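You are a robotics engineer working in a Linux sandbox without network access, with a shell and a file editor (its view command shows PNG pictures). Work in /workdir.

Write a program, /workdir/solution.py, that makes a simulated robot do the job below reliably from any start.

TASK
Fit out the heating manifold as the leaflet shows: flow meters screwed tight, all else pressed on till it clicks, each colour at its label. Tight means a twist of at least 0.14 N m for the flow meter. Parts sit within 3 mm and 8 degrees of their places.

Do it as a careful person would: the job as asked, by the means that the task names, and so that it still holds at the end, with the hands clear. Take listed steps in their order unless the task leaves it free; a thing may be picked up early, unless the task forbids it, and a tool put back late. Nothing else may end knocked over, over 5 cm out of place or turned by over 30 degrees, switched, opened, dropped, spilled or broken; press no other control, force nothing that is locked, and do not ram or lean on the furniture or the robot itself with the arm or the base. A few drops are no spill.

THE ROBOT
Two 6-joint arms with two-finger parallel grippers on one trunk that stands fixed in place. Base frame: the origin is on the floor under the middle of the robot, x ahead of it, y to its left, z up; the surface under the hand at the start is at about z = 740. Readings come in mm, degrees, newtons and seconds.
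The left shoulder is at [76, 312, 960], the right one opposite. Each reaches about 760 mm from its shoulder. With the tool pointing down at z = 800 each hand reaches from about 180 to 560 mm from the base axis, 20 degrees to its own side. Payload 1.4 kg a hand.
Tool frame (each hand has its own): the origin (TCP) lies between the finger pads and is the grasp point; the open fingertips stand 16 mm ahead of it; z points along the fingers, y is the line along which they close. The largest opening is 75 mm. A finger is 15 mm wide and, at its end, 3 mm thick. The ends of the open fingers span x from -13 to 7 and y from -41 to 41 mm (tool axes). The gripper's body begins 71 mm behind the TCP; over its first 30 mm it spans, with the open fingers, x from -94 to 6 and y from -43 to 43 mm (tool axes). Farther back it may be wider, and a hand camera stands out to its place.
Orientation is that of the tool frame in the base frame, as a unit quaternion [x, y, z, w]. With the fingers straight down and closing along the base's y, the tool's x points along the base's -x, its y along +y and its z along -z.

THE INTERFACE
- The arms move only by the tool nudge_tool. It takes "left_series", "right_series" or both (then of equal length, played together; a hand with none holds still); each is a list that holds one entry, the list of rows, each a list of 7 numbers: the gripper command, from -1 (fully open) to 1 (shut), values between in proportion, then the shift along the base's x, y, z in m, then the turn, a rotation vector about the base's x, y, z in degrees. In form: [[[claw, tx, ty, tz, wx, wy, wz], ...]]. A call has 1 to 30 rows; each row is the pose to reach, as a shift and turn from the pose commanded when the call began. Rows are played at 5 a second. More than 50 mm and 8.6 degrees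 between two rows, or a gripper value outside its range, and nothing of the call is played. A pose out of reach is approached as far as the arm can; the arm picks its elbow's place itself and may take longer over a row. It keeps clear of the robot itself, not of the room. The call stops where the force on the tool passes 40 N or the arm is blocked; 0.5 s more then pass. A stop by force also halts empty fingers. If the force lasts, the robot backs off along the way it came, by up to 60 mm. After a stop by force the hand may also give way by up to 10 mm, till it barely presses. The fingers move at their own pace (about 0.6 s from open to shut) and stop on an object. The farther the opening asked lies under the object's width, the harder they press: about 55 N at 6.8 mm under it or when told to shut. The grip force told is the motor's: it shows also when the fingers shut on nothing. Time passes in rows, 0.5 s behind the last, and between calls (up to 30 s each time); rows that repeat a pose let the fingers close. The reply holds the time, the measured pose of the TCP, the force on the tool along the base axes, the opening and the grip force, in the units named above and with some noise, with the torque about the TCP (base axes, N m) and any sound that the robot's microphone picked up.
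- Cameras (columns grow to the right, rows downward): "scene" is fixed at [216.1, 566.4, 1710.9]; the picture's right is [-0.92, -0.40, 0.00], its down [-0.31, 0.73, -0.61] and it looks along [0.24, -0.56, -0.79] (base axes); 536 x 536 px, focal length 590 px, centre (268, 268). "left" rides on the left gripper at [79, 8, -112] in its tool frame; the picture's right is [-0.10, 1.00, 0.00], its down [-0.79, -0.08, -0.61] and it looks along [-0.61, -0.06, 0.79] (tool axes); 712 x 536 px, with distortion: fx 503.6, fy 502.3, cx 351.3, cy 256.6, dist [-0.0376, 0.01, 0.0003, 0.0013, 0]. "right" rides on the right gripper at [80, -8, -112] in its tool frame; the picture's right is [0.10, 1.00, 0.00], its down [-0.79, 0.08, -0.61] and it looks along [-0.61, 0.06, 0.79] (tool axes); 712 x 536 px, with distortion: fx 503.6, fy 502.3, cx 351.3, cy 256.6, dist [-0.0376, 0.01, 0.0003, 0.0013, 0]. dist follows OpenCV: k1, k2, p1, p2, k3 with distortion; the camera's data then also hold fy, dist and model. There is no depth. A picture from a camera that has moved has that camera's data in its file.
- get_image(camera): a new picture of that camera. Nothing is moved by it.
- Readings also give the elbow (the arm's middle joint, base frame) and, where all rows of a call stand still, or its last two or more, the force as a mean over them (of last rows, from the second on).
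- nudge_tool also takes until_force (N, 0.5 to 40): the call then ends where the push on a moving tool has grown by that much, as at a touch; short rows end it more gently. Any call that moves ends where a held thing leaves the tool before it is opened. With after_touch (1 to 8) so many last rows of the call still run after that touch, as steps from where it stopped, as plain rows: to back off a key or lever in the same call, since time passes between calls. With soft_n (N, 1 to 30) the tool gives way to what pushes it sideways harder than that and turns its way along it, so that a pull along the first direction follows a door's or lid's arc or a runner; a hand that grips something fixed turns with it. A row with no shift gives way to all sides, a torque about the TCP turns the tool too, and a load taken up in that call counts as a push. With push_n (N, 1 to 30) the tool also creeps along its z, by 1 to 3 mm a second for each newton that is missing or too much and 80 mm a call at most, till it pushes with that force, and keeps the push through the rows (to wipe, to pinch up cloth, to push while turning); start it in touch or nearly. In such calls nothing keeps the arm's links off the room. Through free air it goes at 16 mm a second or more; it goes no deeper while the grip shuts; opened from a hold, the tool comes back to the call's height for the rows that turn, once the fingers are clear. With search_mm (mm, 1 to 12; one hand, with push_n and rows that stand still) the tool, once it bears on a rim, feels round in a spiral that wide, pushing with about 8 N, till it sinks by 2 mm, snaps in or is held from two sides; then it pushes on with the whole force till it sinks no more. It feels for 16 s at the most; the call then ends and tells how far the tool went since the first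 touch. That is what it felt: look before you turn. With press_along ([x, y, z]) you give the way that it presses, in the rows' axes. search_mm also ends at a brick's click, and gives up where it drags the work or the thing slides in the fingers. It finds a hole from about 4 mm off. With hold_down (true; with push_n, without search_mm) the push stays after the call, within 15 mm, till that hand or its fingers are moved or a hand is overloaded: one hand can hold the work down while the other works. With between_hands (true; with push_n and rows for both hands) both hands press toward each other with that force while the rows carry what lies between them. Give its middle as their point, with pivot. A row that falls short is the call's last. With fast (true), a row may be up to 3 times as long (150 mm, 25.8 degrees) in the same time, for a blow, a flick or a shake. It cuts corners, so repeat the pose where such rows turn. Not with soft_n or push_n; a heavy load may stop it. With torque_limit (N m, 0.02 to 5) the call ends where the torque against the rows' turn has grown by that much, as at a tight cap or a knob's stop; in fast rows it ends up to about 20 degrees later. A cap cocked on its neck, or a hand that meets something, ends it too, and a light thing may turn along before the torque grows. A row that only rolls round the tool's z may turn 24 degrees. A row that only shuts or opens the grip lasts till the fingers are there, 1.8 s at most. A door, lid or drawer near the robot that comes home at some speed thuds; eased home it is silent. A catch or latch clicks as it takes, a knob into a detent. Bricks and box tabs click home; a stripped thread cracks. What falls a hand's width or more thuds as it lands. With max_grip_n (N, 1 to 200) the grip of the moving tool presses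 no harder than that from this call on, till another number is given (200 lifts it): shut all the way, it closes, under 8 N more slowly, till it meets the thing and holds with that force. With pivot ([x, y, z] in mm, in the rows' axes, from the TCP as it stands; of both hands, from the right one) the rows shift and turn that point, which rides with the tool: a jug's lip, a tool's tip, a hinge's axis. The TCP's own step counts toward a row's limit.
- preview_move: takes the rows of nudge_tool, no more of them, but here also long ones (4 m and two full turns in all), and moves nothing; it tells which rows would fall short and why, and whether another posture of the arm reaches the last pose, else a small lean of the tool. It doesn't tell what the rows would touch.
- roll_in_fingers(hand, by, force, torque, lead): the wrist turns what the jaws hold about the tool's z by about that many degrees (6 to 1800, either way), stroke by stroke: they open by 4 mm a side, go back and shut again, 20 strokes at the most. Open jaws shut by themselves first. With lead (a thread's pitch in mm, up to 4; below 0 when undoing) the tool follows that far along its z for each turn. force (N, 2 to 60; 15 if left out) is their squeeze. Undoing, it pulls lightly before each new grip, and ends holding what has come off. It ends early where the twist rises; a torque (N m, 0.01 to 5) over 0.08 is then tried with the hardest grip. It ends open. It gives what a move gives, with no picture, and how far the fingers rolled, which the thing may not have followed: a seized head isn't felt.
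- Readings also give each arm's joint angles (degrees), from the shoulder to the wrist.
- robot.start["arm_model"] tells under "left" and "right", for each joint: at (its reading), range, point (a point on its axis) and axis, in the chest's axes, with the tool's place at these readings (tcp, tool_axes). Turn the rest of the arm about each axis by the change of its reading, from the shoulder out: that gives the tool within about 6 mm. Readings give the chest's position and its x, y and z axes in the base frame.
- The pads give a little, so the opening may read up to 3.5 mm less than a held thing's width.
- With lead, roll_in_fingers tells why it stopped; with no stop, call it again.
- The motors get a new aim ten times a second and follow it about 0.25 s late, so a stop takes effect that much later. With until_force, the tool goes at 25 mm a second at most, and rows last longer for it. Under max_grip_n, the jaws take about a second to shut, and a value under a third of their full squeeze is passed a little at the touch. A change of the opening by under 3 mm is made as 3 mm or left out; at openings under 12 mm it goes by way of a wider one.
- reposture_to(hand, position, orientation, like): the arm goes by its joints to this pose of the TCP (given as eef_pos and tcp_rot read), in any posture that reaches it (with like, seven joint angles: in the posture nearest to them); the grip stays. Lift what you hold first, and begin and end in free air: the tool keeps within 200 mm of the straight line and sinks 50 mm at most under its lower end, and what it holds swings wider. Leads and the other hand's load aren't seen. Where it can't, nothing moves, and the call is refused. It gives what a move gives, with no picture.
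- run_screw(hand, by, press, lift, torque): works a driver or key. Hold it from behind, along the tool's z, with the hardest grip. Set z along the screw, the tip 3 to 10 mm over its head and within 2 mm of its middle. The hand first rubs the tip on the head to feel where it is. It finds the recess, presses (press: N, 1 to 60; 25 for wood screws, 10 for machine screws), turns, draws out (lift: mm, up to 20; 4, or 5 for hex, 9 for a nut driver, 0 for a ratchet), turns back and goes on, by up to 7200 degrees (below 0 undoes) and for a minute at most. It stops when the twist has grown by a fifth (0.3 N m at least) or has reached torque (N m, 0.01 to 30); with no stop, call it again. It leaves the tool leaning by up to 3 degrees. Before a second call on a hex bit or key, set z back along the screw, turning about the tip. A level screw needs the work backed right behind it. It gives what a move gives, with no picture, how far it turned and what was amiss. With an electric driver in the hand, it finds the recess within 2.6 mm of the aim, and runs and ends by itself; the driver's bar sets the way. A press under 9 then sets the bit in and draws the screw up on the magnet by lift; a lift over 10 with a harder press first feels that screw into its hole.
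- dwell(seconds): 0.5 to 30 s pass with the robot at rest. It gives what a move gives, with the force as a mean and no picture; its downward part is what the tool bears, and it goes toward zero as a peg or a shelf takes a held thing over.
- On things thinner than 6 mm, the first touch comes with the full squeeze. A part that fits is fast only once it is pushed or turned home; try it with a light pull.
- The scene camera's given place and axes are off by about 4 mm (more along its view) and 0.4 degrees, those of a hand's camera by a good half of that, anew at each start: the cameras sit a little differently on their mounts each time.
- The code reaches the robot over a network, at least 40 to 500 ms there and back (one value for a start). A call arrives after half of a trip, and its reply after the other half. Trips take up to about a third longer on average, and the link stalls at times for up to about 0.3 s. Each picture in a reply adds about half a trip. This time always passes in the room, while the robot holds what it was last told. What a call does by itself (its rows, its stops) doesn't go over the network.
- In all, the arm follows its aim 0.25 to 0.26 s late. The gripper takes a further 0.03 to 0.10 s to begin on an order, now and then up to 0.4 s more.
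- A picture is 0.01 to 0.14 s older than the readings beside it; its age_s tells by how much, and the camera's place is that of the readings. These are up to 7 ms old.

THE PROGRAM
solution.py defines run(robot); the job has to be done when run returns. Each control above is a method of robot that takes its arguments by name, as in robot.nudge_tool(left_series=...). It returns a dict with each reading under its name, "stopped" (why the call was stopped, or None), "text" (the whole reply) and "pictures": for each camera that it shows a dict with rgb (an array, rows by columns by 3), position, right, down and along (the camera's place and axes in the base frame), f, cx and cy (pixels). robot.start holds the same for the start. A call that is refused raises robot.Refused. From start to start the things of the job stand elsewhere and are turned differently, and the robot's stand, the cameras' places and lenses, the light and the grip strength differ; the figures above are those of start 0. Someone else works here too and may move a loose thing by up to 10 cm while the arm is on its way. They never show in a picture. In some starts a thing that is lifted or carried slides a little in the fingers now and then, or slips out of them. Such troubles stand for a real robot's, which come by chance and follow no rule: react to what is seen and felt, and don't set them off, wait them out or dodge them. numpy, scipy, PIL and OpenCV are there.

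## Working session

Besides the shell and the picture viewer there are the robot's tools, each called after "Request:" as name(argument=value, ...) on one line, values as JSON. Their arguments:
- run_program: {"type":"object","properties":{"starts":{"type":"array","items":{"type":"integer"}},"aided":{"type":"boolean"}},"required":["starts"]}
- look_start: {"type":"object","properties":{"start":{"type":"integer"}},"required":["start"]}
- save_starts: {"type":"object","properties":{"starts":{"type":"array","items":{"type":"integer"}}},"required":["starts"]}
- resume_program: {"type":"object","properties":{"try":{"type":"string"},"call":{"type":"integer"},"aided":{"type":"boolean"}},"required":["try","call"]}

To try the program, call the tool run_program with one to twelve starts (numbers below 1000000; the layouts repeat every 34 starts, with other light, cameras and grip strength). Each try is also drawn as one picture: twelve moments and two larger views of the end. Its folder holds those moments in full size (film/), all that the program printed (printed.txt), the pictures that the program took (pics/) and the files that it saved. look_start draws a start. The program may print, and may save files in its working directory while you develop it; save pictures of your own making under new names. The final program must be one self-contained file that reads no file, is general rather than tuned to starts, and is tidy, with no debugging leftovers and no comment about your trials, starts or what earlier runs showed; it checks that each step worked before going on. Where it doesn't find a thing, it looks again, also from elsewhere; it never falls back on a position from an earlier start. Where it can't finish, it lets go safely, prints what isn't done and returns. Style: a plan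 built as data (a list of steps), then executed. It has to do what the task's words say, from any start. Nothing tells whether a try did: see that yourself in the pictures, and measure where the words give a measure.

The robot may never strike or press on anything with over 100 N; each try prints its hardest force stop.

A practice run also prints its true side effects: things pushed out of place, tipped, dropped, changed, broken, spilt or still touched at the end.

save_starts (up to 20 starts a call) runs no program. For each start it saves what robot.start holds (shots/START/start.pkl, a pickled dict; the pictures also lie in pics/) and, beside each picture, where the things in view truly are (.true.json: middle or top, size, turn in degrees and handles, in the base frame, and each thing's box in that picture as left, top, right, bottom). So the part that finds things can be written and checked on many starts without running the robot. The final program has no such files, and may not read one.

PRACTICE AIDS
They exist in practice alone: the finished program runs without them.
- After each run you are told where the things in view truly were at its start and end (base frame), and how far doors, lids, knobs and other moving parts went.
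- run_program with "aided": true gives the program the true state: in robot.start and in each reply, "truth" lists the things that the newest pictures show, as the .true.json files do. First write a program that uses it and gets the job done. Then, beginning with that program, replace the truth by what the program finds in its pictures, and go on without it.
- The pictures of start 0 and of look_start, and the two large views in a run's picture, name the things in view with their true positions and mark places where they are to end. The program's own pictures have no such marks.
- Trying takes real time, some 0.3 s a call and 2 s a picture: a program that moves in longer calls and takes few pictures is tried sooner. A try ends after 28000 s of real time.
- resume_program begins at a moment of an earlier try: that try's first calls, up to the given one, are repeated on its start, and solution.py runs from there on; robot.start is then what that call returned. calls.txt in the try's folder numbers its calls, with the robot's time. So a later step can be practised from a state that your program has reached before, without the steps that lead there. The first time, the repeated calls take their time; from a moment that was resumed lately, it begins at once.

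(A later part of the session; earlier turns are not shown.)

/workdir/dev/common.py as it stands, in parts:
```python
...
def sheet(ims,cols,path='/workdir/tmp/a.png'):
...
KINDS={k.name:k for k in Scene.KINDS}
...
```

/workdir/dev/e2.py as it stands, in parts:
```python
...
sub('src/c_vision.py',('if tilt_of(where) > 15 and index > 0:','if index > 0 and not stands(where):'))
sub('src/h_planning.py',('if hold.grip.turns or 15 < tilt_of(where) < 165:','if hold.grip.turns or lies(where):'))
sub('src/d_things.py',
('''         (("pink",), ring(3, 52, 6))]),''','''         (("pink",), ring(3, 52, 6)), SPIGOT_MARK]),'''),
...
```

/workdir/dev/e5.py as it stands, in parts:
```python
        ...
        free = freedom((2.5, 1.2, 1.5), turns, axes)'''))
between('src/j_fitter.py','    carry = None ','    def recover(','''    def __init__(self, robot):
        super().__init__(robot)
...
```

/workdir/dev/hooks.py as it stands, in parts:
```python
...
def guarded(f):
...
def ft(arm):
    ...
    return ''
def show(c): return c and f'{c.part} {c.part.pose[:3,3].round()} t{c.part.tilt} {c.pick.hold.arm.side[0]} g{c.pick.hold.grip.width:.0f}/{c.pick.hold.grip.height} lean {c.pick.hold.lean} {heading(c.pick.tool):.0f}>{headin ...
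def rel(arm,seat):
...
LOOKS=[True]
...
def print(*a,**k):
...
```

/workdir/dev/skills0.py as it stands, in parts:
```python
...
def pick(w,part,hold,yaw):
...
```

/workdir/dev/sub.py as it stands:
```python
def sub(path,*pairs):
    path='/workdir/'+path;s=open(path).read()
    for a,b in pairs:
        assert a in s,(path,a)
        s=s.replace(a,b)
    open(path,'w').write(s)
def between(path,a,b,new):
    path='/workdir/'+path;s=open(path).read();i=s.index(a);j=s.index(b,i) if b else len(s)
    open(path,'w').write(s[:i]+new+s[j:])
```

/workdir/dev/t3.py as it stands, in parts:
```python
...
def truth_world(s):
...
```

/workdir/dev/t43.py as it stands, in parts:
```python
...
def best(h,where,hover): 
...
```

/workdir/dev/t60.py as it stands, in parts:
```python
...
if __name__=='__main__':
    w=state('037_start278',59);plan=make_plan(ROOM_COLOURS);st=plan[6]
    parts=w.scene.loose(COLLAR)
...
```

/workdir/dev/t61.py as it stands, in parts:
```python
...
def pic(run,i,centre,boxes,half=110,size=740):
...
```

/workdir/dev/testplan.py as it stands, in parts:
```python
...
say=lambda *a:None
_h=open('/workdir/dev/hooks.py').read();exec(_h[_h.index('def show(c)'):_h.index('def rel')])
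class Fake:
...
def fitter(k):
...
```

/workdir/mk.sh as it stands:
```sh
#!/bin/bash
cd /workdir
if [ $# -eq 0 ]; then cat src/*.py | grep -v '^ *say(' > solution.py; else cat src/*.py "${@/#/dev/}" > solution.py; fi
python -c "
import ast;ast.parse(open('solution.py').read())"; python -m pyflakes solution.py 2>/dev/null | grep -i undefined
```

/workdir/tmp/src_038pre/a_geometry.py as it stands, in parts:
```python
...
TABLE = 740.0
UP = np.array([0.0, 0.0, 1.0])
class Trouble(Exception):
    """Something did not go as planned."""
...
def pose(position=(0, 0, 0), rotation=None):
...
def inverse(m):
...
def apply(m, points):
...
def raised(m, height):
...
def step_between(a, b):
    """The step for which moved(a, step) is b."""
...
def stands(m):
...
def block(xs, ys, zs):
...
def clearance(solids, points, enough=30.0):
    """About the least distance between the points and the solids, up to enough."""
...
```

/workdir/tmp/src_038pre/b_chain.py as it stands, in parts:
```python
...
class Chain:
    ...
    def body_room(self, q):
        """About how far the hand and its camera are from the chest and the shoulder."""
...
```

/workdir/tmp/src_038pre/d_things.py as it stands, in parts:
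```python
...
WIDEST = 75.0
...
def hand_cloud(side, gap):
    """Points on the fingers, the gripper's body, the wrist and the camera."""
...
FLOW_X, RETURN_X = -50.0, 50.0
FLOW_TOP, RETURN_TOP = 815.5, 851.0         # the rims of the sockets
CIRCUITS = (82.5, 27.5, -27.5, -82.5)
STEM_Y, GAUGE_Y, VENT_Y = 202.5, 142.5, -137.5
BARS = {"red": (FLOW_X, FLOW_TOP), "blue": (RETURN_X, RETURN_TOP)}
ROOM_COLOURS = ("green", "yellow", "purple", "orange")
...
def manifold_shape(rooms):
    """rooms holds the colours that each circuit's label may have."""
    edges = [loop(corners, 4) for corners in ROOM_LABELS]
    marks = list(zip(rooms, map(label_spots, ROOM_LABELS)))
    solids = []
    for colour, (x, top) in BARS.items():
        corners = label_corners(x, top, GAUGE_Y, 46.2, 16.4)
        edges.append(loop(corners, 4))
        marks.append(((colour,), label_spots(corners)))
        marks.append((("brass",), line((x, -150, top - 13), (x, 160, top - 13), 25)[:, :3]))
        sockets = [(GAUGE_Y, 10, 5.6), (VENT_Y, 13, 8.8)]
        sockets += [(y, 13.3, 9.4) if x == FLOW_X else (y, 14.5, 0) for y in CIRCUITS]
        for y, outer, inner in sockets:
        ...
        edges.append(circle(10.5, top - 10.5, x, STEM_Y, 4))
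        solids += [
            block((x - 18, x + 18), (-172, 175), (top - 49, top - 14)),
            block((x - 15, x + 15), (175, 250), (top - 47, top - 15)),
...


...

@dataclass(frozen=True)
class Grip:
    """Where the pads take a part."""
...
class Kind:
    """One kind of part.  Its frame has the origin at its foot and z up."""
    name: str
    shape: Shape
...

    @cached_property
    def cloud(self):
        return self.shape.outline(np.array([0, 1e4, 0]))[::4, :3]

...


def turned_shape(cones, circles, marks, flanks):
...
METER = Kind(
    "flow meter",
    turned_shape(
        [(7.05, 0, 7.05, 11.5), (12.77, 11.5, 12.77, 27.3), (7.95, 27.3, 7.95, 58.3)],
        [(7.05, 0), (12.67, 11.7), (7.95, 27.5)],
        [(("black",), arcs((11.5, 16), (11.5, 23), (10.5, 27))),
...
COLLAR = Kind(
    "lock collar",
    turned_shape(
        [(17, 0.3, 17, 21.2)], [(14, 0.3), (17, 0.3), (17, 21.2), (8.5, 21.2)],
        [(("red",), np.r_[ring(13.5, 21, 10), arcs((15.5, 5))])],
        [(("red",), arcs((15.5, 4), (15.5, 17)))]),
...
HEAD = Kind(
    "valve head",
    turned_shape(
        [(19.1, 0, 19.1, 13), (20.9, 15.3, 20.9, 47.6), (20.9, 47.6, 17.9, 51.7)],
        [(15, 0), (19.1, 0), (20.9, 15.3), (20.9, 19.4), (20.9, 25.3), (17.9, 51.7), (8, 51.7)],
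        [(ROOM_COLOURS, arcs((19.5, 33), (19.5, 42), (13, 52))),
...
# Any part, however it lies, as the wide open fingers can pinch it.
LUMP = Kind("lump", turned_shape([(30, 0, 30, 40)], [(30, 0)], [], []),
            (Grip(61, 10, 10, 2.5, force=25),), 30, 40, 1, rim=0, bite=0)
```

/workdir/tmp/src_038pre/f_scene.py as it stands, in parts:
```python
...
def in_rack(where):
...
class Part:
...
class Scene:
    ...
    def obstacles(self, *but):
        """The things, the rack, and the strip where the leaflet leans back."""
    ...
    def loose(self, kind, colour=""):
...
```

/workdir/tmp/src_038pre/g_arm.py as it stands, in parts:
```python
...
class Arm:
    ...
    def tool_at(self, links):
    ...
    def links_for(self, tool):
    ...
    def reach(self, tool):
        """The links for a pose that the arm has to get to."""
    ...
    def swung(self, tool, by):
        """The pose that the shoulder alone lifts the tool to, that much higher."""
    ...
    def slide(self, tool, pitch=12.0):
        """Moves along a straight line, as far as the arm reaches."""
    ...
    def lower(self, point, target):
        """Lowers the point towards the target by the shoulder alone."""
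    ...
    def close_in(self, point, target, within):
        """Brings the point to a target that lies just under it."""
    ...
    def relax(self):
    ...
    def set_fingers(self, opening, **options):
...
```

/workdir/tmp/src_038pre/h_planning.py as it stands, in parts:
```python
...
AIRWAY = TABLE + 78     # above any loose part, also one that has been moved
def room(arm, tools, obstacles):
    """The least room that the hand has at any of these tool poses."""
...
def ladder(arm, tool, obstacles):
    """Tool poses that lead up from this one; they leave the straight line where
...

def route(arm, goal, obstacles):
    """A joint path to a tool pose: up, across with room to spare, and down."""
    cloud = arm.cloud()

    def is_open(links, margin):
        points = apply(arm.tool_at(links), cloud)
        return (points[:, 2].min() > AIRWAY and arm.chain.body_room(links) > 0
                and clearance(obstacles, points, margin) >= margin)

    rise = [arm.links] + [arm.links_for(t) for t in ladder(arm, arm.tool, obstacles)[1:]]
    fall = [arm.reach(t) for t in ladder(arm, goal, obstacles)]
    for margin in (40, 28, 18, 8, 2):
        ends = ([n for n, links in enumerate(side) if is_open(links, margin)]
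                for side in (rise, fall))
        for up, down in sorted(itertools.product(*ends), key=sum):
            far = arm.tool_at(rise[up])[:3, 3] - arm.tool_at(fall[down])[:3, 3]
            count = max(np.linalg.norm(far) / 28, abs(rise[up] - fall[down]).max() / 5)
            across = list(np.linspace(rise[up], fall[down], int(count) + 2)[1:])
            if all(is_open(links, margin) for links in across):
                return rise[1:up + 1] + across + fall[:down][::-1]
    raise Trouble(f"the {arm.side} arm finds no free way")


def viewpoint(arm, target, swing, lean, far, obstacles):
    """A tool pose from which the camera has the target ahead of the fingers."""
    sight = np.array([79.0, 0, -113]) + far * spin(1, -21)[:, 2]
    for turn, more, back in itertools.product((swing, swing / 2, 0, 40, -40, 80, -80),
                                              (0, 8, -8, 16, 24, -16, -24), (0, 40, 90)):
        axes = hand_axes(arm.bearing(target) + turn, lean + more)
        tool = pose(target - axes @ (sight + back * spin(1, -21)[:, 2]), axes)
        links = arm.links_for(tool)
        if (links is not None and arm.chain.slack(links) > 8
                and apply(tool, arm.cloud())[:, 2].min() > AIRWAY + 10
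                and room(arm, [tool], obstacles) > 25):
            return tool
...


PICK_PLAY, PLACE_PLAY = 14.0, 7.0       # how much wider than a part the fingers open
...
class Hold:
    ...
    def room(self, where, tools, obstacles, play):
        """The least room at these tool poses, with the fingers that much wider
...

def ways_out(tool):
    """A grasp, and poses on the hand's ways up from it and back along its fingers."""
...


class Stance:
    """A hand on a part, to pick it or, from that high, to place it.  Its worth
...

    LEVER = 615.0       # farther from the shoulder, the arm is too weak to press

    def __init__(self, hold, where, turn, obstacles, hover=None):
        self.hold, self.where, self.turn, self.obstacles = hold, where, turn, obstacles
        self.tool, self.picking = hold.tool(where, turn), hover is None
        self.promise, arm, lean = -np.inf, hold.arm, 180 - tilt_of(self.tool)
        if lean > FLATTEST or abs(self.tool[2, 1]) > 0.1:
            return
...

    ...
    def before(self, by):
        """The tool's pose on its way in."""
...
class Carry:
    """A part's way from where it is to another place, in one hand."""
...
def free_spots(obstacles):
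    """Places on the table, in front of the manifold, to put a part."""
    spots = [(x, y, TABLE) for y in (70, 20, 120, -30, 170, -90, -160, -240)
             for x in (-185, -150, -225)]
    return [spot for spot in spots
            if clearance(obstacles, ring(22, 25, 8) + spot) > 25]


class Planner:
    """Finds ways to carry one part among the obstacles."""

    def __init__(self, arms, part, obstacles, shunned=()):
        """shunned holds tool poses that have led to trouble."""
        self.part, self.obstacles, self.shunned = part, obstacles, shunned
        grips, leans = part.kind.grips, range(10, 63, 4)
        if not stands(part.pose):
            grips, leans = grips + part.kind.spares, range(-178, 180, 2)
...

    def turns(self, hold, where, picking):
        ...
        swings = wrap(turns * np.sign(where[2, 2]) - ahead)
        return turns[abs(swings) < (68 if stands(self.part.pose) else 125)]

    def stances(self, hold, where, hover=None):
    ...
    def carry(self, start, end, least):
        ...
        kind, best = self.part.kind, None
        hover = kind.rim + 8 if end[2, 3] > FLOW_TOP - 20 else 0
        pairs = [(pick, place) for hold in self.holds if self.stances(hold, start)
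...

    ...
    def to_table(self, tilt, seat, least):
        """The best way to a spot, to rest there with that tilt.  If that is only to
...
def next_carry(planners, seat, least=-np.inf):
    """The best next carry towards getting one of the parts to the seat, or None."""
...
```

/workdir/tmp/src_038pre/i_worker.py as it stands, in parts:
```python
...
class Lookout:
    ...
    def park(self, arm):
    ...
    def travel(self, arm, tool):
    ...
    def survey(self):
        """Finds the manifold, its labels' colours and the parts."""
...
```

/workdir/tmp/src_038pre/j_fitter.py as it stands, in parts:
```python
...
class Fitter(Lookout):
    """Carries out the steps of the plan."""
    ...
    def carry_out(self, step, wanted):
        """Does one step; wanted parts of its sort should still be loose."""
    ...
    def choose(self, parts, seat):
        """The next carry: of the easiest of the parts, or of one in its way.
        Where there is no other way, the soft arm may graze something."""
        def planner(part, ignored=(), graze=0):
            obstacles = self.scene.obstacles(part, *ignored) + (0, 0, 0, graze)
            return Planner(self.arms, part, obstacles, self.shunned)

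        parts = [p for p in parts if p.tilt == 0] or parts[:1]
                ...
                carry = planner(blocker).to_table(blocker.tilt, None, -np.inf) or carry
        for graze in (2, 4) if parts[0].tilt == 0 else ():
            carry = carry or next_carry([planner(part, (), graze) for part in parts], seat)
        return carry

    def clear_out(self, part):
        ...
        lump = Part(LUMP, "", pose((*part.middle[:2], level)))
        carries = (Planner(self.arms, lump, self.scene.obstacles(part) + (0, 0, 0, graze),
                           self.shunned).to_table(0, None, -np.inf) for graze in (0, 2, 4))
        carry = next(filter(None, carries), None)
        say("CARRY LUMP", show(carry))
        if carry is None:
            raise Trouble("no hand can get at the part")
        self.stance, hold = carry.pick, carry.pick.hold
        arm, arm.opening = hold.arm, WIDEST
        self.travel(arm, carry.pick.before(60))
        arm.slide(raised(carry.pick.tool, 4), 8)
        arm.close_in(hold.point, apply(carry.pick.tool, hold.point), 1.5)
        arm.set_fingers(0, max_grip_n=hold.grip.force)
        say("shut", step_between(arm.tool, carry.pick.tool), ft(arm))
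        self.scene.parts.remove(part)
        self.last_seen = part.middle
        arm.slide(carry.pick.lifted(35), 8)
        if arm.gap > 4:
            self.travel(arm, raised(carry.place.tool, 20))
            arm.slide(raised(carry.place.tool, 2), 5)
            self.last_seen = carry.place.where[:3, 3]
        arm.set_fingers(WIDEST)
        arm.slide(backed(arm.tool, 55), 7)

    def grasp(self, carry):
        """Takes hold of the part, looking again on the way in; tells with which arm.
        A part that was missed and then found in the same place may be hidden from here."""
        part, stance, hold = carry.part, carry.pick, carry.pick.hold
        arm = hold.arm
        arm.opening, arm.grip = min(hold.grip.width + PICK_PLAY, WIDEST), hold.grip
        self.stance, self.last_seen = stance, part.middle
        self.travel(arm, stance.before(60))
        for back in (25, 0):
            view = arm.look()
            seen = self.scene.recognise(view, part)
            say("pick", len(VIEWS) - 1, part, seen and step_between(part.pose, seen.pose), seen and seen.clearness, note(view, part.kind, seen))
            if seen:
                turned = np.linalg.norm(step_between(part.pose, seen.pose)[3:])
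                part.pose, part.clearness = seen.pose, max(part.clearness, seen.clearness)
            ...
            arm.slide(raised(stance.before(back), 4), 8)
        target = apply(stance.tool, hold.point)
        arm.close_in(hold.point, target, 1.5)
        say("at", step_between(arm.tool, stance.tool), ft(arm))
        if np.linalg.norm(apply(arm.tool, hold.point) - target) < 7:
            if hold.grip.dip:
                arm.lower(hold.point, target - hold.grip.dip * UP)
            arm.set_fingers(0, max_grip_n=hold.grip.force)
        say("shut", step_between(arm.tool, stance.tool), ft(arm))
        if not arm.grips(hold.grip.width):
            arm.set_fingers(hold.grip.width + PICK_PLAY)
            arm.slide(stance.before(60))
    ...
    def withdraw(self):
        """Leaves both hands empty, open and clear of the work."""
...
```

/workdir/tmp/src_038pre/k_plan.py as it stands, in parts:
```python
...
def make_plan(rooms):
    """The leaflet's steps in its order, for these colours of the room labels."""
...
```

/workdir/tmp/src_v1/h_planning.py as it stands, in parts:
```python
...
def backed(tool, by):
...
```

```bash
cd /workdir/dev; python t62.py 031 2>&1 | tail -30
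```

```text
031 190 565 r lock collar follow row 5 21 from [  13. -249.  797.] at [  14. -249.  872.] to [-51. -28. 899.] land [  16. -251.  750.] (0, 4)
031 192 642 r None follow row 6 7 from [  34. -291.  784.] at [  33. -287.  816.] to [  32. -289.  817.] land None False
031 192 834 r wing handle follow row 27 46 from [ 111. -397.  800.] at [-239.   87.  924.] to [-222.  118.  783.] land [-191. -100.  747.] (90, 193)
035 256 412 r flow meter follow row 10 19 from [-181.   65.  810.] at [-107.  -59.  926.] to [-50. -83. 878.] land [-172.  -88.  750.] (100, 71)
035 256 504 r flow meter follow row 1 31 from [-202.  -35.  793.] at [-212.  -29.  873.] to [-183.  -39.  807.] land [-280.   -6.  752.] (99, 71)
Traceback (most recent call last):
  File "/workdir/dev/t62.py", line 7, in <module>
    V=load_views(run)
  File "/workdir/dev/common.py", line 61, in load_views
    return pickle.load(open(f'/workdir/runs/{run}/views.pkl','rb'))
                       ~~~~^^^^^^^^^^^^^^^^^^^^^^^^^^^^^^^^^^^^^^^
FileNotFoundError: [Errno 2] No such file or directory: '/workdir/runs/035_start257/views.pkl'
```

```bash
cd /workdir/dev; sed -i "s#    V=load_views(run)#    if not os.path.exists(f.replace('plays','views')): continue\n    V=load_views(run)#" t62.py; python t62.py 035 2>&1 | tail -30; grep -c "left the\|thud" ../runs/03[5-7]_start*/dev.txt | grep -v ":0"
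```

```text
035 256 412 r flow meter follow row 10 19 from [-181.   65.  810.] at [-107.  -59.  926.] to [-50. -83. 878.] land [-172.  -88.  750.] (100, 71)
035 256 504 r flow meter follow row 1 31 from [-202.  -35.  793.] at [-212.  -29.  873.] to [-183.  -39.  807.] land [-280.   -6.  752.] (99, 71)
036 263 284 r None twist row 7 7 from [-50.  29. 837.] at [-39.  35. 838.] to [-52.  27. 837.] land None False
036 270 641 r valve head follow row 10 31 from [-232. -251.  825.] at [-142. -187.  917.] to [ 46.  24. 930.] land None False
037 270 603 r None follow row 5 23 from [-242.  -80.  777.] at [-232.  -69.  852.] to [ -25. -171.  948.] land None False
037 277 729 r valve head follow row 9 27 from [-188.   69.  826.] at [-148.   68.  941.] to [ 47. -30. 931.] land None False
037 280 521 r lock collar follow row 5 23 from [ -28. -260.  796.] at [ -26. -260.  874.] to [-51.  26. 899.] land [  15. -249.  749.] (0, 42)
037 280 825 r wing handle follow row 28 37 from [-136. -401.  798.] at [-224.   67.  789.] to [-224.   67.  783.] land [-312.   76.  751.] (180, 89)
../runs/035_start256/dev.txt:6
../runs/035_start257/dev.txt:15
../runs/036_start263/dev.txt:1
../runs/036_start270/dev.txt:3
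../runs/037_start270/dev.txt:1
../runs/037_start277/dev.txt:4
../runs/037_start280/dev.txt:6
```

```bash
cd /workdir/dev; python - <<'E'
from sub import *
between('src/h_planning.py','def ways_out(tool):','class Stance:','''    def lifts(self, where, tools, obstacles):
        """Whether the shut fingers and the part, taken at the first of these tool
        poses, get to the others without catching under something."""
        kind, middle = self.kind, self.kind.height / 2 * UP
        core = apply(inverse(tools[0]) @ where, middle + 0.85 * (kind.cloud - middle))
        fingers = hand_cloud(self.arm.side, round(min(self.grip.width, 2 * kind.radius)))
        return all(clearance(obstacles, apply(tool, np.r_[core, fingers])) > 0
                   for tool in tools[1:])


def ways_out(tool):
    """A grasp, and poses on the hand's ways up from it and back along its fingers."""
    return [tool, raised(tool, 20), raised(tool, 45), backed(tool, 25), backed(tool, 60)]


def on_manifold(where):
    return where[2, 3] > FLOW_TOP - 20


''')
between('src/h_planning.py','    @cached_property\n    def plain_room','@dataclass\nclass Carry','''    def before(self, by, way=None):
        """The tool's pose on its way in."""
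        if (way or self.way) == "swung":
            return self.hold.arm.swung(self.tool, 0.65 * by)
        return backed(self.tool, by)

    def lifted(self, by, way=None):
        """The tool's pose on its way out."""
        if (way or self.way) == "swung":
            return self.hold.arm.swung(self.tool, by)
        if (way or self.way) == "drawn":
            return raised(backed(self.tool, min(1.7 * by, 60)), max(by - 35, 0))
        return raised(self.tool, by)

    def room_on(self, way):
        hold, where = self.hold, self.where
        out = [self.tool] + [self.lifted(by, way) for by in self.WAYS[way]]
        free = hold.room(where, out + [self.before(by, way) for by in (25, 60)],
                         self.obstacles, PICK_PLAY if self.picking else PLACE_PLAY)
        if free >= 1 and self.picking and not on_manifold(where):
            return free * hold.lifts(where, out, self.obstacles)
        return free

    @cached_property
    def rooms(self):
        """The room on each way, up to the first that has plenty."""
        rooms = {}
        for way in self.WAYS:
            rooms[way] = self.room_on(way)
            if rooms[way] > 5 or not self.picking or in_rack(self.where):
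                break
        return rooms

    @property
    def way(self):
        return max(self.rooms, key=self.rooms.get)

    def room_beside(self, part):
        """The room that the hand has from another part."""
        return self.hold.room(self.where, [self.tool, self.before(60), self.lifted(45)],
                              part.solids, PICK_PLAY)

    @property
    def worth(self):
        free = self.rooms[self.way]
        return self.promise + 2 * min(free - 6, 0) if free >= 1 else -np.inf


''')
sub('src/h_planning.py',
('''    LEVER = 615.0       # farther from the shoulder, the arm is too weak to press
''','''    LEVER = 615.0       # farther from the shoulder, the arm is too weak to press
    # The hand leaves straight up, by the shoulder alone, or back along its fingers;
    # its room is looked at that far along each way.
    WAYS = {"straight": (20, 45), "swung": (20, 45, 80), "drawn": (10, 20, 45, 80)}
'''),
("kind.rim + 8 if end[2, 3] > FLOW_TOP - 20 else 0","kind.rim + 8 if on_manifold(end) else 0"))
sub('src/d_things.py',('''LUMP = Kind("lump", turned_shape([(30, 0, 30, 40)], [(30, 0)], [], []),
            (Grip(61, 10, 10, 2.5, force=25),), 30, 40, 1, rim=0, bite=0)''','''LUMP = Kind("lump", turned_shape([(15, 0, 15, 24)], [(15, 0), (15, 24)], [], []),
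            (Grip(61, 10, 10, 2.5, force=25),), 15, 24, 1, rim=0, bite=0)'''))
sub('dev/hooks.py',('{" steep"*int(c.pick.steep)}','{(" "+c.pick.way)*(c.pick.way!="straight")}'))
E
cat > t63.py <<'E'
# reach map for a standing part
from testplan import *
from multiprocessing import Pool
kind=KINDS[sys.argv[1]];w=fitter(0)
w.scene.parts=[Part(METER,'',pose((FLOW_X,y,FLOW_TOP-11.5)),'fast') for y in CIRCUITS]
def one(a):
    x,y=a;p=Part(kind,'',pose((x,y,TABLE)));ob=w.scene.obstacles()
    if clearance(ob,apply(p.pose,kind.cloud))<0: return '#'
    for g in (0,2,4):
        pl=Planner(w.arms[1:],p,ob+(0,0,0,g));S=sorted((s for h in pl.holds for s in pl.stances(h,p.pose)),key=lambda s:-s.promise)
        for s in S:
            if s.worth>-99: return {'straight':'.','swung':'s','drawn':'d'}[s.way] if g==0 else str(g)
    p=Part(LUMP,'',p.pose)
    for g in (0,2,4):
        pl=Planner(w.arms[1:],p,ob+(0,0,0,g))
        if any(s.worth>-99 for h in pl.holds for s in pl.stances(h,p.pose)): return 'L'
    return 'X'
xs=range(-120,161,10);ys=range(-120,-221,-10)
with Pool(os.cpu_count()) as P: R=P.map(one,[(x,y) for y in ys for x in xs],4)
print('      '+''.join(f'{x//10:3d}' for x in xs))
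for j,y in enumerate(ys): print(f'{y:5d} '+''.join(f'{c:>3}' for c in R[j*len(xs):(j+1)*len(xs)]))
pickle.dump((xs,ys,R),open(f'/workdir/tmp/reach_{kind.name}.pkl','wb'))
E
nproc; export OMP_NUM_THREADS=1 OPENBLAS_NUM_THREADS=1; time timeout 550 python t63.py 'lock collar'
```

```text
2
real	9m10.016s
user	0m0.524s
sys	0m0.133s
```

```bash
cd /workdir/dev; pkill -f t63.py; sed -i 's/xs=range(-120,161,10);ys=range(-120,-221,-10)/xs=range(-100,141,20);ys=(-150,-165,-175,-185,-195)/; s/for g in (0,2,4):/for g in (0,4):/' t63.py; export OMP_NUM_THREADS=1 OPENBLAS_NUM_THREADS=1; (timeout 1500 python t63.py 'lock collar' > ../tmp/reach.txt 2>&1 &) ; python - <<'E'
from testplan import *
rng=np.random.default_rng(0);tot=bad=0;Z=[]
for k in range(34):
    if not os.path.exists(f'/workdir/shots/{k}'): continue
    T=[(kind,np.array(c[:2])) for kind,c,yaw in truth_world(k) if not kind.spigot]
    for kind,c in T:
        for _ in range(200):
            a=rng.uniform(0,2*np.pi);p=c+rng.uniform(60,100)*np.array([np.cos(a),np.sin(a)]);r=kind.radius
            if any(o is not c and np.linalg.norm(o-p)<r+k2.radius+5 for k2,o in T): continue
            if -95-r<p[0]<95+r and p[1]>-120-r: continue
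            if kind is HEAD and -68-r<p[0]<-32+r and p[1]>-172-r: continue
            tot+=1
            if -85<p[0]<110 and p[1]>-178: bad+=1;Z.append((kind.name,*p))
print(tot,bad/tot,Counter(z[0] for z in Z));print(np.histogram2d([z[2] for z in Z],[z[1] for z in Z],[[-180,-170,-160,-150,-130],[-85,-68,-32,0,32,68,110]])[0])
E
```

```text
42839 0.07150026844697589 Counter({'lock collar': 3047, 'valve head': 16})
[[ 48.00 101.00 116.00 100.00 130.00 138.00]
 [ 74.00 134.00 134.00 143.00 149.00 163.00]
 [ 80.00 132.00 127.00 147.00 138.00 155.00]
 [ 85.00 162.00 170.00 195.00 131.00 111.00]]
```

```bash
cd /workdir/dev; cat ../tmp/reach.txt; pkill -f t63.py; python - <<'E'
from sub import *
sub('src/h_planning.py',
('''    def __init__(self, arms, part, obstacles, shunned=()):
        """shunned holds tool poses that have led to trouble."""
        self.part, self.obstacles, self.shunned = part, obstacles, shunned
        grips, leans = part.kind.grips, range(10, 63, 4)
''','''    def __init__(self, arms, part, obstacles, shunned=(), backhand=False):
        """shunned holds tool poses that have led to trouble.  A backhand has the
        fingers' flat side up, and so gets some way under the manifold."""
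        self.part, self.obstacles, self.shunned = part, obstacles, shunned
        self.swing = 125 if backhand or not stands(part.pose) else 68
        grips, leans = part.kind.grips, range(-38 if backhand else 10, 63, 4)
'''),
("        return turns[abs(swings) < (68 if stands(self.part.pose) else 125)]","        return turns[abs(swings) < self.swing]"),
('''        rooms = {}
        for way in self.WAYS:
            rooms[way] = self.room_on(way)
            if rooms[way] > 5 or not self.picking or in_rack(self.where):
                break
        return rooms
''','''        rooms = {"straight": 0}
        if self.hold.room(self.where, [self.tool], self.obstacles, self.play) >= 1:
            for way in self.WAYS:
                rooms[way] = self.room_on(way)
                if rooms[way] > 5 or not self.picking or in_rack(self.where):
                    break
        return rooms
'''),
('''        free = hold.room(where, out + [self.before(by, way) for by in (25, 60)],
                         self.obstacles, PICK_PLAY if self.picking else PLACE_PLAY)
''','''        free = hold.room(where, out + [self.before(by, way) for by in (25, 60)],
                         self.obstacles, self.play)
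'''),
('''        self.tool, self.picking = hold.tool(where, turn), hover is None
''','''        self.tool, self.picking = hold.tool(where, turn), hover is None
        self.play = PICK_PLAY if self.picking else PLACE_PLAY
'''))
sub('src/j_fitter.py',
('''        def planner(part, ignored=(), graze=0):
            obstacles = self.scene.obstacles(part, *ignored) + (0, 0, 0, graze)
            return Planner(self.arms, part, obstacles, self.shunned)
''','''        def planner(part, ignored=(), graze=0, backhand=False):
            obstacles = self.scene.obstacles(part, *ignored) + (0, 0, 0, graze)
            return Planner(self.arms, part, obstacles, self.shunned, backhand)
'''),
('''        for graze in (2, 4) if parts[0].tilt == 0 else ():
            carry = carry or next_carry([planner(part, (), graze) for part in parts], seat)
''','''        for graze in (0, 2, 4) if parts[0].tilt == 0 else ():
            carry = (carry or next_carry([planner(part, (), graze) for part in parts], seat)
                     or planner(parts[0], (), graze, True).to_table(0, seat, -np.inf))
'''))
E
cat > t63.py <<'E'
# reach map for a standing part
from testplan import *
from multiprocessing import Pool
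kind=KINDS[sys.argv[1]];w=fitter(0)
w.scene.parts=[Part(METER,'',pose((FLOW_X,y,FLOW_TOP-11.5)),'fast') for y in CIRCUITS]
def one(a):
    x,y=a;p=Part(kind,'',pose((x,y,TABLE)));ob=w.scene.obstacles()
    if clearance(ob,apply(p.pose,kind.cloud))<0: return '#'
    for g in (0,4):
      for back in (False,True):
        pl=Planner(w.arms[1:],p,ob+(0,0,0,g),(),back);S=sorted((s for h in pl.holds for s in pl.stances(h,p.pose)),key=lambda s:-s.promise)
        for s in S:
            if s.worth>-99: return s.way[:2].replace('st','.').replace('sw','s').replace('dr','d')+'b'*back+str(g)*(g>0)
    return 'X'
xs=range(-90,131,20);ys=(-140,-150,-160,-170,-180,-190)
print('      '+''.join(f'{x:4d}' for x in xs))
with Pool(2) as P:
  for y in ys: print(f'{y:5d} '+''.join(f'{c:>4}' for c in P.map(one,[(x,y) for x in xs],1)),flush=True)
E
export OMP_NUM_THREADS=1 OPENBLAS_NUM_THREADS=1; time timeout 550 python t63.py 'lock collar'
```

```text
       -90 -70 -50 -30 -10  10  30  50  70  90 110 130
 -140    .  d4   X   X   X  .4 db4 .b4   X   X  s4   s
 -150    .  d4   X   X  s4  .4  db  db db4   X  s4   s
 -160    .   d  d4   X  s4  db  db   d  db  db  s4   s
 -170    .   d  d4  s4  db  db   d   d  db  db   s   s
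 -180    .   d   d   s  db   .   d   d  db  db   s   s
 -190    .   .   d   .   s   .   .   d   .   s   s   s
real	1m50.627s
user	3m5.224s
sys	0m3.684s
```

```bash
cd /workdir/dev; python - <<'E'
from sub import *
sub('src/h_planning.py',('''        return all(clearance(obstacles, apply(tool, np.r_[core, fingers])) > 0
                   for tool in tools[1:])
''','''        return clearance(obstacles, apply(tools[0], fingers)) > 0 and all(
            clearance(obstacles, apply(tool, np.r_[core, fingers])) > 0 for tool in tools[1:])
'''))
from t61 import *
B=[((-90,90),(y-10,y+10),(740,743)) for y in (-110,115)]+[((x-10,x+10),(y-10,y+10),(743,top-49)) for y in (-110,115) for x,top in BARS.values()]
sheet([pic('037_start278',i,c,B,150) for i,c in ((2,(0,100,760)),(13,(0,-90,760)),(22,(0,-110,760)),(23,(20,-110,760)))],2)
E
```

```text
(no output)
```

View /workdir/tmp/a.png

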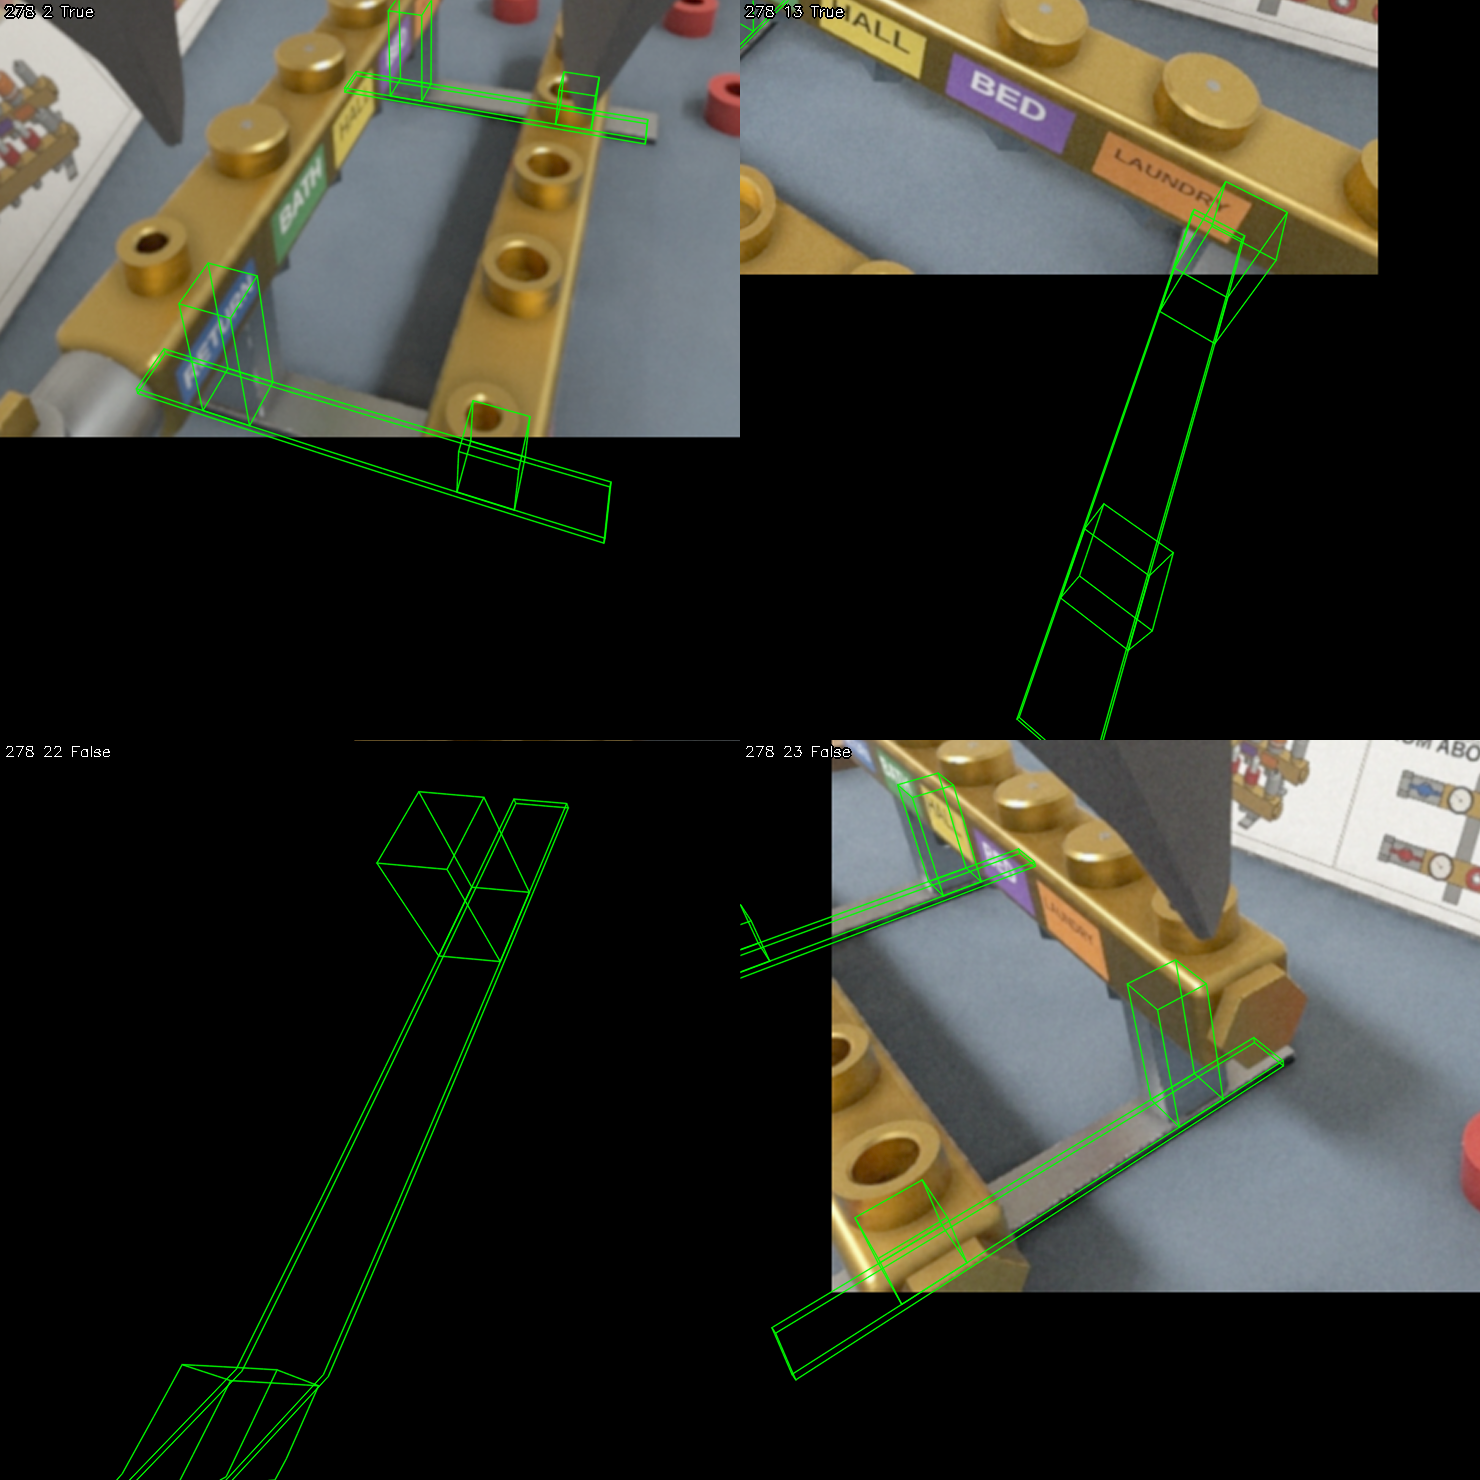

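```bash
cd /workdir/dev; python - <<'E'
from sub import *
sub('src/d_things.py',('''    solids = []
    for colour, (x, top) in BARS.items():''','''    solids = [block((-95, 95), (y - 11, y + 11), (TABLE, TABLE + 4.5)) for y in FEET]
    for colour, (x, top) in BARS.items():'''),
('''        solids += [
            block((x - 18, x + 18), (-172, 175), (top - 49, top - 14)),''','''        solids += [block((x - 11, x + 11), (y - 11, y + 11), (TABLE, top - 49)) for y in FEET]
        solids += [
            block((x - 18, x + 18), (-172, 175), (top - 49, top - 14)),'''),
('''STEM_Y, GAUGE_Y''','''FEET = (110.0, -110.0)
STEM_Y, GAUGE_Y'''))
between('src/h_planning.py','def route(arm','def viewpoint','''def route(arm, goal, obstacles):
    """A joint path to a tool pose: up, across with room to spare, and down."""
    cloud = arm.cloud()

    def is_open(links, margin=40):
        points = apply(arm.tool_at(links), cloud)
        return (points[:, 2].min() > AIRWAY and arm.chain.body_room(links) > 0
                and clearance(obstacles, points, margin) >= margin)

    def skim(up, down, count):
        """The way across from rung to rung; a part is carried no higher than need be."""
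        lines = [np.linspace(rise[max(up - n, 0)], fall[max(down - n, 0)], count)
                 for n in range(1 + max(up, down) * bool(arm.held))]
        steps = np.arange(count)
        free = [len(list(itertools.takewhile(is_open, below)))
                for below in np.swapaxes(lines, 0, 1)[:, 1:]]
        dips = (free + 2 * abs(steps - steps[:, None])).min(1)
        return (rise[:max(up - dips[0], 0)] + [lines[dip][n] for n, dip in enumerate(dips)]
                + fall[:max(down - dips[-1], 0)][::-1])[1:]

    rise = [arm.links] + [arm.links_for(t) for t in ladder(arm, arm.tool, obstacles)[1:]]
    fall = [arm.reach(t) for t in ladder(arm, goal, obstacles)]
    for margin in (40, 28, 18, 8, 2):
        ends = ([n for n, links in enumerate(side) if is_open(links, margin)]
                for side in (rise, fall))
        for up, down in sorted(itertools.product(*ends), key=sum):
            far = arm.tool_at(rise[up])[:3, 3] - arm.tool_at(fall[down])[:3, 3]
            count = 2 + int(max(np.linalg.norm(far) / 28, abs(rise[up] - fall[down]).max() / 5))
            if all(is_open(links, margin) for links in np.linspace(rise[up], fall[down], count)):
                return skim(up, down, count)
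    raise Trouble(f"the {arm.side} arm finds no free way")


''')
sub('src/h_planning.py',('''    """Places on the table, in front of the manifold, to put a part."""
    spots = [(x, y, TABLE) for y in (70, 20, 120, -30, 170, -90, -160, -240)
             for x in (-185, -150, -225)]
''','''    """Places in front of the manifold to put a part; those near the table's edge come late."""
    spots = [(x, y, TABLE) for ys in ((70, 20, 120), (-30, 170, -90), (-160, -240))
             for xs in ((-185, -150), (-225,)) for y in ys for x in xs]
'''))
between('src/j_fitter.py','        carries = (Planner(self.arms, lump','    def grasp(self','''        carries = (Planner(self.arms, lump, self.scene.obstacles(part) + (0, 0, 0, graze),
                           self.shunned, True).to_table(0, None, -np.inf) for graze in (0, 2, 4))
        carry = next(filter(None, carries), None)
        say("CARRY LUMP", show(carry))
        if carry is None:
            raise Trouble("no hand can get at the part")
        self.stance = pick = carry.pick
        arm, arm.opening = pick.hold.arm, WIDEST
        self.travel(arm, pick.before(60))
        arm.slide(raised(pick.tool, 4), 8)
        self.shut_at(pick)
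        self.scene.parts.remove(part)
        self.last_seen = part.middle
        try:
            if 4 < arm.gap < WIDEST - 3:
                arm.slide(pick.lifted(35), 8)
                self.travel(arm, raised(carry.place.tool, 20))
                arm.slide(raised(carry.place.tool, 2), 5)
                self.last_seen, pick = carry.place.where[:3, 3], None
        finally:
            arm.set_fingers(WIDEST)
        arm.slide(pick.before(60) if pick else backed(arm.tool, 55), 7)

    @staticmethod
    def shut_at(stance):
        """Shuts the fingers at the stance, unless something keeps the hand from it."""
        hold, arm = stance.hold, stance.hold.arm
        target = apply(stance.tool, hold.point)
        arm.close_in(hold.point, target, 1.5)
        say("at", step_between(arm.tool, stance.tool), ft(arm))
        if np.linalg.norm(apply(arm.tool, hold.point) - target) < 7:
            if hold.grip.dip:
                arm.lower(hold.point, target - hold.grip.dip * UP)
            arm.set_fingers(0, max_grip_n=hold.grip.force)
        say("shut", step_between(arm.tool, stance.tool), ft(arm))

''')
between('src/j_fitter.py','''        target = apply(stance.tool, hold.point)
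        arm.close_in(hold.point, target, 1.5)
        say("at", step_between(arm.tool, stance.tool), ft(arm))
        if np.linalg.norm(apply(arm.tool, hold.point) - target) < 7:
            if hold.grip.dip:
                arm.lower(hold.point, target - hold.grip.dip * UP)
            arm.set_fingers(0, max_grip_n=hold.grip.force)
        say("shut", step_between(arm.tool, stance.tool), ft(arm))
        if not arm.grips''','        if not arm.grips(hold.grip.width):\n            arm.set_fingers(hold.grip.width + PICK_PLAY)','        self.shut_at(stance)\n')
E
sed -n '/def grasp/,/def set_down/p' ../src/j_fitter.py; export OMP_NUM_THREADS=1 OPENBLAS_NUM_THREADS=1; time (python testplan.py 6 > ../tmp/p6.txt & python testplan.py 32 > ../tmp/p32.txt; wait); cut -c1-150 ../tmp/p6.txt
```

```text
    def grasp(self, carry):
        """Takes hold of the part, looking again on the way in; tells with which arm.
        A part that was missed and then found in the same place may be hidden from here."""
        part, stance, hold = carry.part, carry.pick, carry.pick.hold
        arm = hold.arm
        arm.opening, arm.grip = min(hold.grip.width + PICK_PLAY, WIDEST), hold.grip
        self.stance, self.last_seen = stance, part.middle
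        self.travel(arm, stance.before(60))
        for back in (25, 0):
            view = arm.look()
            seen = self.scene.recognise(view, part)
            say("pick", len(VIEWS) - 1, part, seen and step_between(part.pose, seen.pose), seen and seen.clearness, note(view, part.kind, seen))
            if seen:
                turned = np.linalg.norm(step_between(part.pose, seen.pose)[3:])
                part.pose, part.clearness = seen.pose, max(part.clearness, seen.clearness)
                self.stance = stance = Stance(hold, part.pose, stance.turn, stance.obstacles)
                if turned > 20 or stance.worth == -np.inf:
                    raise Trouble("the part has to be taken in another way")
            elif back and all(np.linalg.norm(part.middle - spot) > 8 for spot in self.missed):
                self.missed.append(part.middle)
                self.scene.parts.remove(part)
                self.scene.take_stock(view, part.kind)
                self.stance = None
                raise Trouble("the part is not where it was")
            arm.slide(raised(stance.before(back), 4), 8)
        self.shut_at(stance)
        if not arm.grips(hold.grip.width):
            arm.set_fingers(hold.grip.width + PICK_PLAY)
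            arm.slide(stance.before(60))
            self.confirm(part)
            raise Trouble("the fingers do not get hold of the part")
        arm.held, part.state = part, "held"
        arm.in_hand = inverse(arm.tool) @ part.pose @ upright(
            (0, 0, 0), stance.turn - carry.place.turn)
        arm.in_hand[1, 3] = 0
        return arm

    def set_down(self, arm, where):
layout 6
6    flow meter [-88.00 376.00 747.00] t0 l g25/21 lean 18 2>-38 w -9.8 to [-50.00  82.50] t0 10s 
6    flow meter [ 32.00 348.00 747.00] t0 l g25/21 lean 26 -6>-45 w -11.4 to [-50.00  27.50] t0 6s 
6    flow meter [ 93.00 334.00 747.00] t0 l g25/21 lean 34 -6>-53 w -13.6 to [-50.00 -27.50] t0 3s 
6    flow meter [-28.00 362.00 747.00] t0 l g25/21 lean 38 -6>-60 w -19.9 to [-50.00 -82.50] t0 2s 
6    lock collar [-137.00 -137.00  740.00] t0 r g33/13 lean 22 16>45 w -5.9 to [-50.00  82.50] t0 6s 
6    lock collar [  10.00 -230.00  740.00] t0 r g33/13 lean 18 -15>53 w -5.9 to [-50.00  27.50] t0 5s 
6    lock collar [-109.00 -245.00  740.00] t0 r g33/13 lean 10 36>68 w -5.8 to [-50.00 -27.50] t0 4s 
6    lock collar [ 109.00 -226.00  740.00] t0 r g33/13 lean 30 14>15 w -8.8 to [-50.00 -82.50] t0 1s 
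6    green valve head [-230.00 -181.00  740.00] t0 l g42/38 lean 38 -64>-30 w -12.2 to [50.00 82.50] t0 2s 
6    yellow valve head [  28.00 -321.00  740.00] t0 r g42/42 lean 38 -10>45 w -10.5 to [50.00 27.50] t0 2s 
6    purple valve head [ 125.00 -328.00  740.00] t0 r g42/42 lean 38 -13>45 w -10.6 to [ 50.00 -27.50] t0 1s 
6    orange valve head [-113.00 -311.00  740.00] t0 r g42/42 lean 34 -10>45 w -9.8 to [ 50.00 -82.50] t0 2s 
6    blue thermometer [-15.00 421.00 747.00] t0 l g40/20 lean 34 -51>-38 w -15.1 to [ 50.00 142.50] t0 1s 
6    red thermometer [-75.00 435.00 747.00] t0 l g40/20 lean 14 -35>-22 w -9.1 to [-50.00 142.50] t0 2s 
6    blue wing handle [ -62.00 -418.00  740.00] t0 r g14/11 lean 18 -72>45 w -21.6 to [-150.00   70.00] t0 33s 
6    blue wing handle [-150.00   70.00  740.00] t0 l g55/17 lean 30 -45>-0 w -21.6 to [ 50.00 202.50] t0 1s 
6    red wing handle [-177.00 -405.00  740.00] t0 r g14/11 lean 10 -49>-30 w -6.0 to [-185.00   20.00] t0 7s 
6    red wing handle [-185.00   20.00  740.00] t0 l g14/11 lean 10 -30>-90 w -6.0 to [-50.00 202.50] t0 1s 
6    air vent [ 46.00 408.00 747.00] t0 l g32/33 lean 18 2>-45 w -6.7 to [-185.00   70.00] t0 6s 
6    air vent [-185.00   70.00  740.00] t0 r g32/39 lean 26 45>15 w -6.7 to [  50.00 -137.50] t0 2s 
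6    air vent [107.00 394.00 747.00] t0 l g32/39 lean 30 2>-53 w -7.8 to [-185.00   20.00] t0 6s 
6    air vent [-185.00   20.00  740.00] t0 r g32/33 lean 10 38>15 w -2.7 to [ -50.00 -137.50] t0 2s 
real	1m47.814s
user	3m14.162s
sys	0m2.294s
```

```bash
cd /workdir/dev; export OMP_NUM_THREADS=1 OPENBLAS_NUM_THREADS=1; time timeout 550 python t63.py 'lock collar'; sed -n '574,580p' ../runs/037_start270/calls.txt | cut -c1-120; cat exp17.py
```

```text
       -90 -70 -50 -30 -10  10  30  50  70  90 110 130
 -140    .  d4   X   X   X  .4 db4 .b4   X   X  s4   s
 -150    .  d4   X   X  s4  .4  db  db db4   X  s4   s
 -160    .   d  d4   X  s4  db  db  db  db  db  s4   s
 -170    .   d  d4 sb4  db  db   d  db  db  db   s   s
 -180    .   d  db   s  db   .   d   d  db  db   s   s
 -190    .   .   d   .   s   .   .   d   .   s   s   s
574 1294.4 s reposture_to
575 1300.4 s nudge_tool
576 1300.4 s get_image
577 1301.8 s reposture_to
578 1306.3 s nudge_tool
579 1306.4 s get_image
580 1308.9 s reposture_to

LOOKS[0]=False
DROPS=[];RNG=[None];_insert=Fitter.insert
def insert(s,arm,step):
    if not DROPS: return _insert(s,arm,step)
    mode=DROPS.pop();rng=RNG[0];O=s.scene.obstacles();sg=1 if arm.side=='left' else -1;lean0=s.carry.place.hold.lean
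    for _ in range(3000):
        spot={'m':(rng.uniform(-125,-92),rng.uniform(-170,240)),'r':(rng.uniform(-280,-230),rng.uniform(-200,300)),'f':(rng.uniform(-200,120),sg*rng.uniform(220,430))}[mode]
        lean=lean0+rng.choice([-1,1])*rng.uniform(40,60)
        if not -15<lean<75: continue
        tool=pose((*spot,TABLE+rng.uniform(45,75)),hand_axes(arm.bearing(np.r_[spot,0])+rng.uniform(-70,70),lean));l=arm.links_for(tool)
        if l is None or arm.chain.slack(l)<8 or room(arm,[tool,raised(tool,30)],O)<10 or apply(tool,arm.cloud())[:,2].min()<TABLE+12: continue
        try: route(arm,tool,O)
        except Trouble: continue
        s.travel(arm,tool);arm.set_fingers(arm.grip.width+10);arm.slide(raised(arm.tool,40));arm.set_fingers(0);say('TROUBLE DROPPED',mode,arm.held,tool[:3,3].round());raise Trouble('dropped')
    return _insert(s,arm,step)
Fitter.insert=insert
def main(robot):
    k=which(robot);w=Fitter(robot);w.survey();rng=RNG[0]=np.random.default_rng(k+SEED);plan=make_plan(w.scene.rooms)
    for sort,count in still_wanted(plan).items(): w.find(*sort,count)
    for i in STEPS:
        if i==4 and not plan[0].done: continue
        st=plan[i];DROPS[:]=list(rng.choice(list('mmrff'),NDROP))
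        try: w.carry_out(st,still_wanted(plan)[st.kind,st.colour]);say('DONE',st)
        except Trouble as e: say('TROUBLE',e)
    w.review([s.part for s in plan if s.done and s.kind is not METER]);w.withdraw()
SEED=200;STEPS=[12,13,16,0,4,9,14];NDROP=2;CAP=1300;TCAP=4200
_choose=Fitter.choose
def choose(s,parts,seat): return _choose(s,[p for p in parts if p.tilt] or parts,seat)
Fitter.choose=choose
run=guarded(main)
real	2m7.575s
user	3m30.770s
sys	0m3.060s
```

```bash
cd /workdir/dev; cat > exp18.py <<'E'

LOOKS[0]=False
TARGETS=[(10,-158),(50,-146),(-10,-172),(92,-165),(-50,-180),(10,-143)];_insert=Fitter.insert
def hide(w,part,xy):
    there=pose((*xy,TABLE));O=w.scene.obstacles(part);best=None
    for g in (0,2,4):
        pl=Planner(w.arms[1:],part,O+(0,0,0,g),(),True)
        for s in sorted((s for h in pl.holds for s in pl.stances(h,there)),key=lambda s:-s.promise):
            if s.worth>-99:
                picks=[p for p in pl.stances(s.hold,part.pose) if p.worth>-99]
                if picks and (not best or s.worth>best.place.worth): best=Carry(part,max(picks,key=lambda p:p.worth),s,0)
        if best: break
    say('CARRY HIDE',show(best),best and best.place.way)
    if not best: return
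    w.carry=best;arm=w.grasp(best);arm.slide(w.stance.lifted(35),8);s=best.place
    w.travel(arm,s.lifted(45));arm.slide(s.lifted(35),6);arm.slide(raised(s.tool,3),5);w.shut_at(s)
    arm.relax();arm.held=None;arm.set_fingers(44);arm.slide(s.before(60),7);w.scene.parts.remove(part);w.park(arm)
def main(robot):
    w=Fitter(robot);plan=make_plan(ROOM_COLOURS)
    for st in plan[:7]: w.scene.parts.append(Part(st.kind,'',st.seat,'fast'))
    w.survey();st=plan[7];say('TROUBLE known',[(str(p),p.pose[:3,3].round()) for p in w.scene.loose(COLLAR)])
    class Out(Exception): pass
    down=Fitter.set_down
    def set_down(s,arm,where): down(s,arm,where);raise Out
    for xy in TARGETS:
        Fitter.set_down=set_down;choose=Fitter.choose
        def ch(s,parts,seat):
            c=choose(s,parts,seat)
            if c and c.place.where is seat: c=Planner(s.arms,c.part,c.pick.obstacles).to_table(0,None,-np.inf)
            return c
        Fitter.choose=ch
        try: w.carry_out(st,1)
        except Out: say('DONE fetched')
        except Trouble as e: say('TROUBLE',e);break
        finally: Fitter.set_down=down;Fitter.choose=choose
        try: hide(w,w.scene.loose(COLLAR)[0],xy)
        except Trouble as e: say('TROUBLE hide',e)
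    else: w.carry_out(st,1);say('DONE',st)
    w.withdraw()
CAP=900;TCAP=3000
run=guarded(main)
E
cd ..; ./mk.sh hooks.py exp18.py
```

```text
(no output)
```

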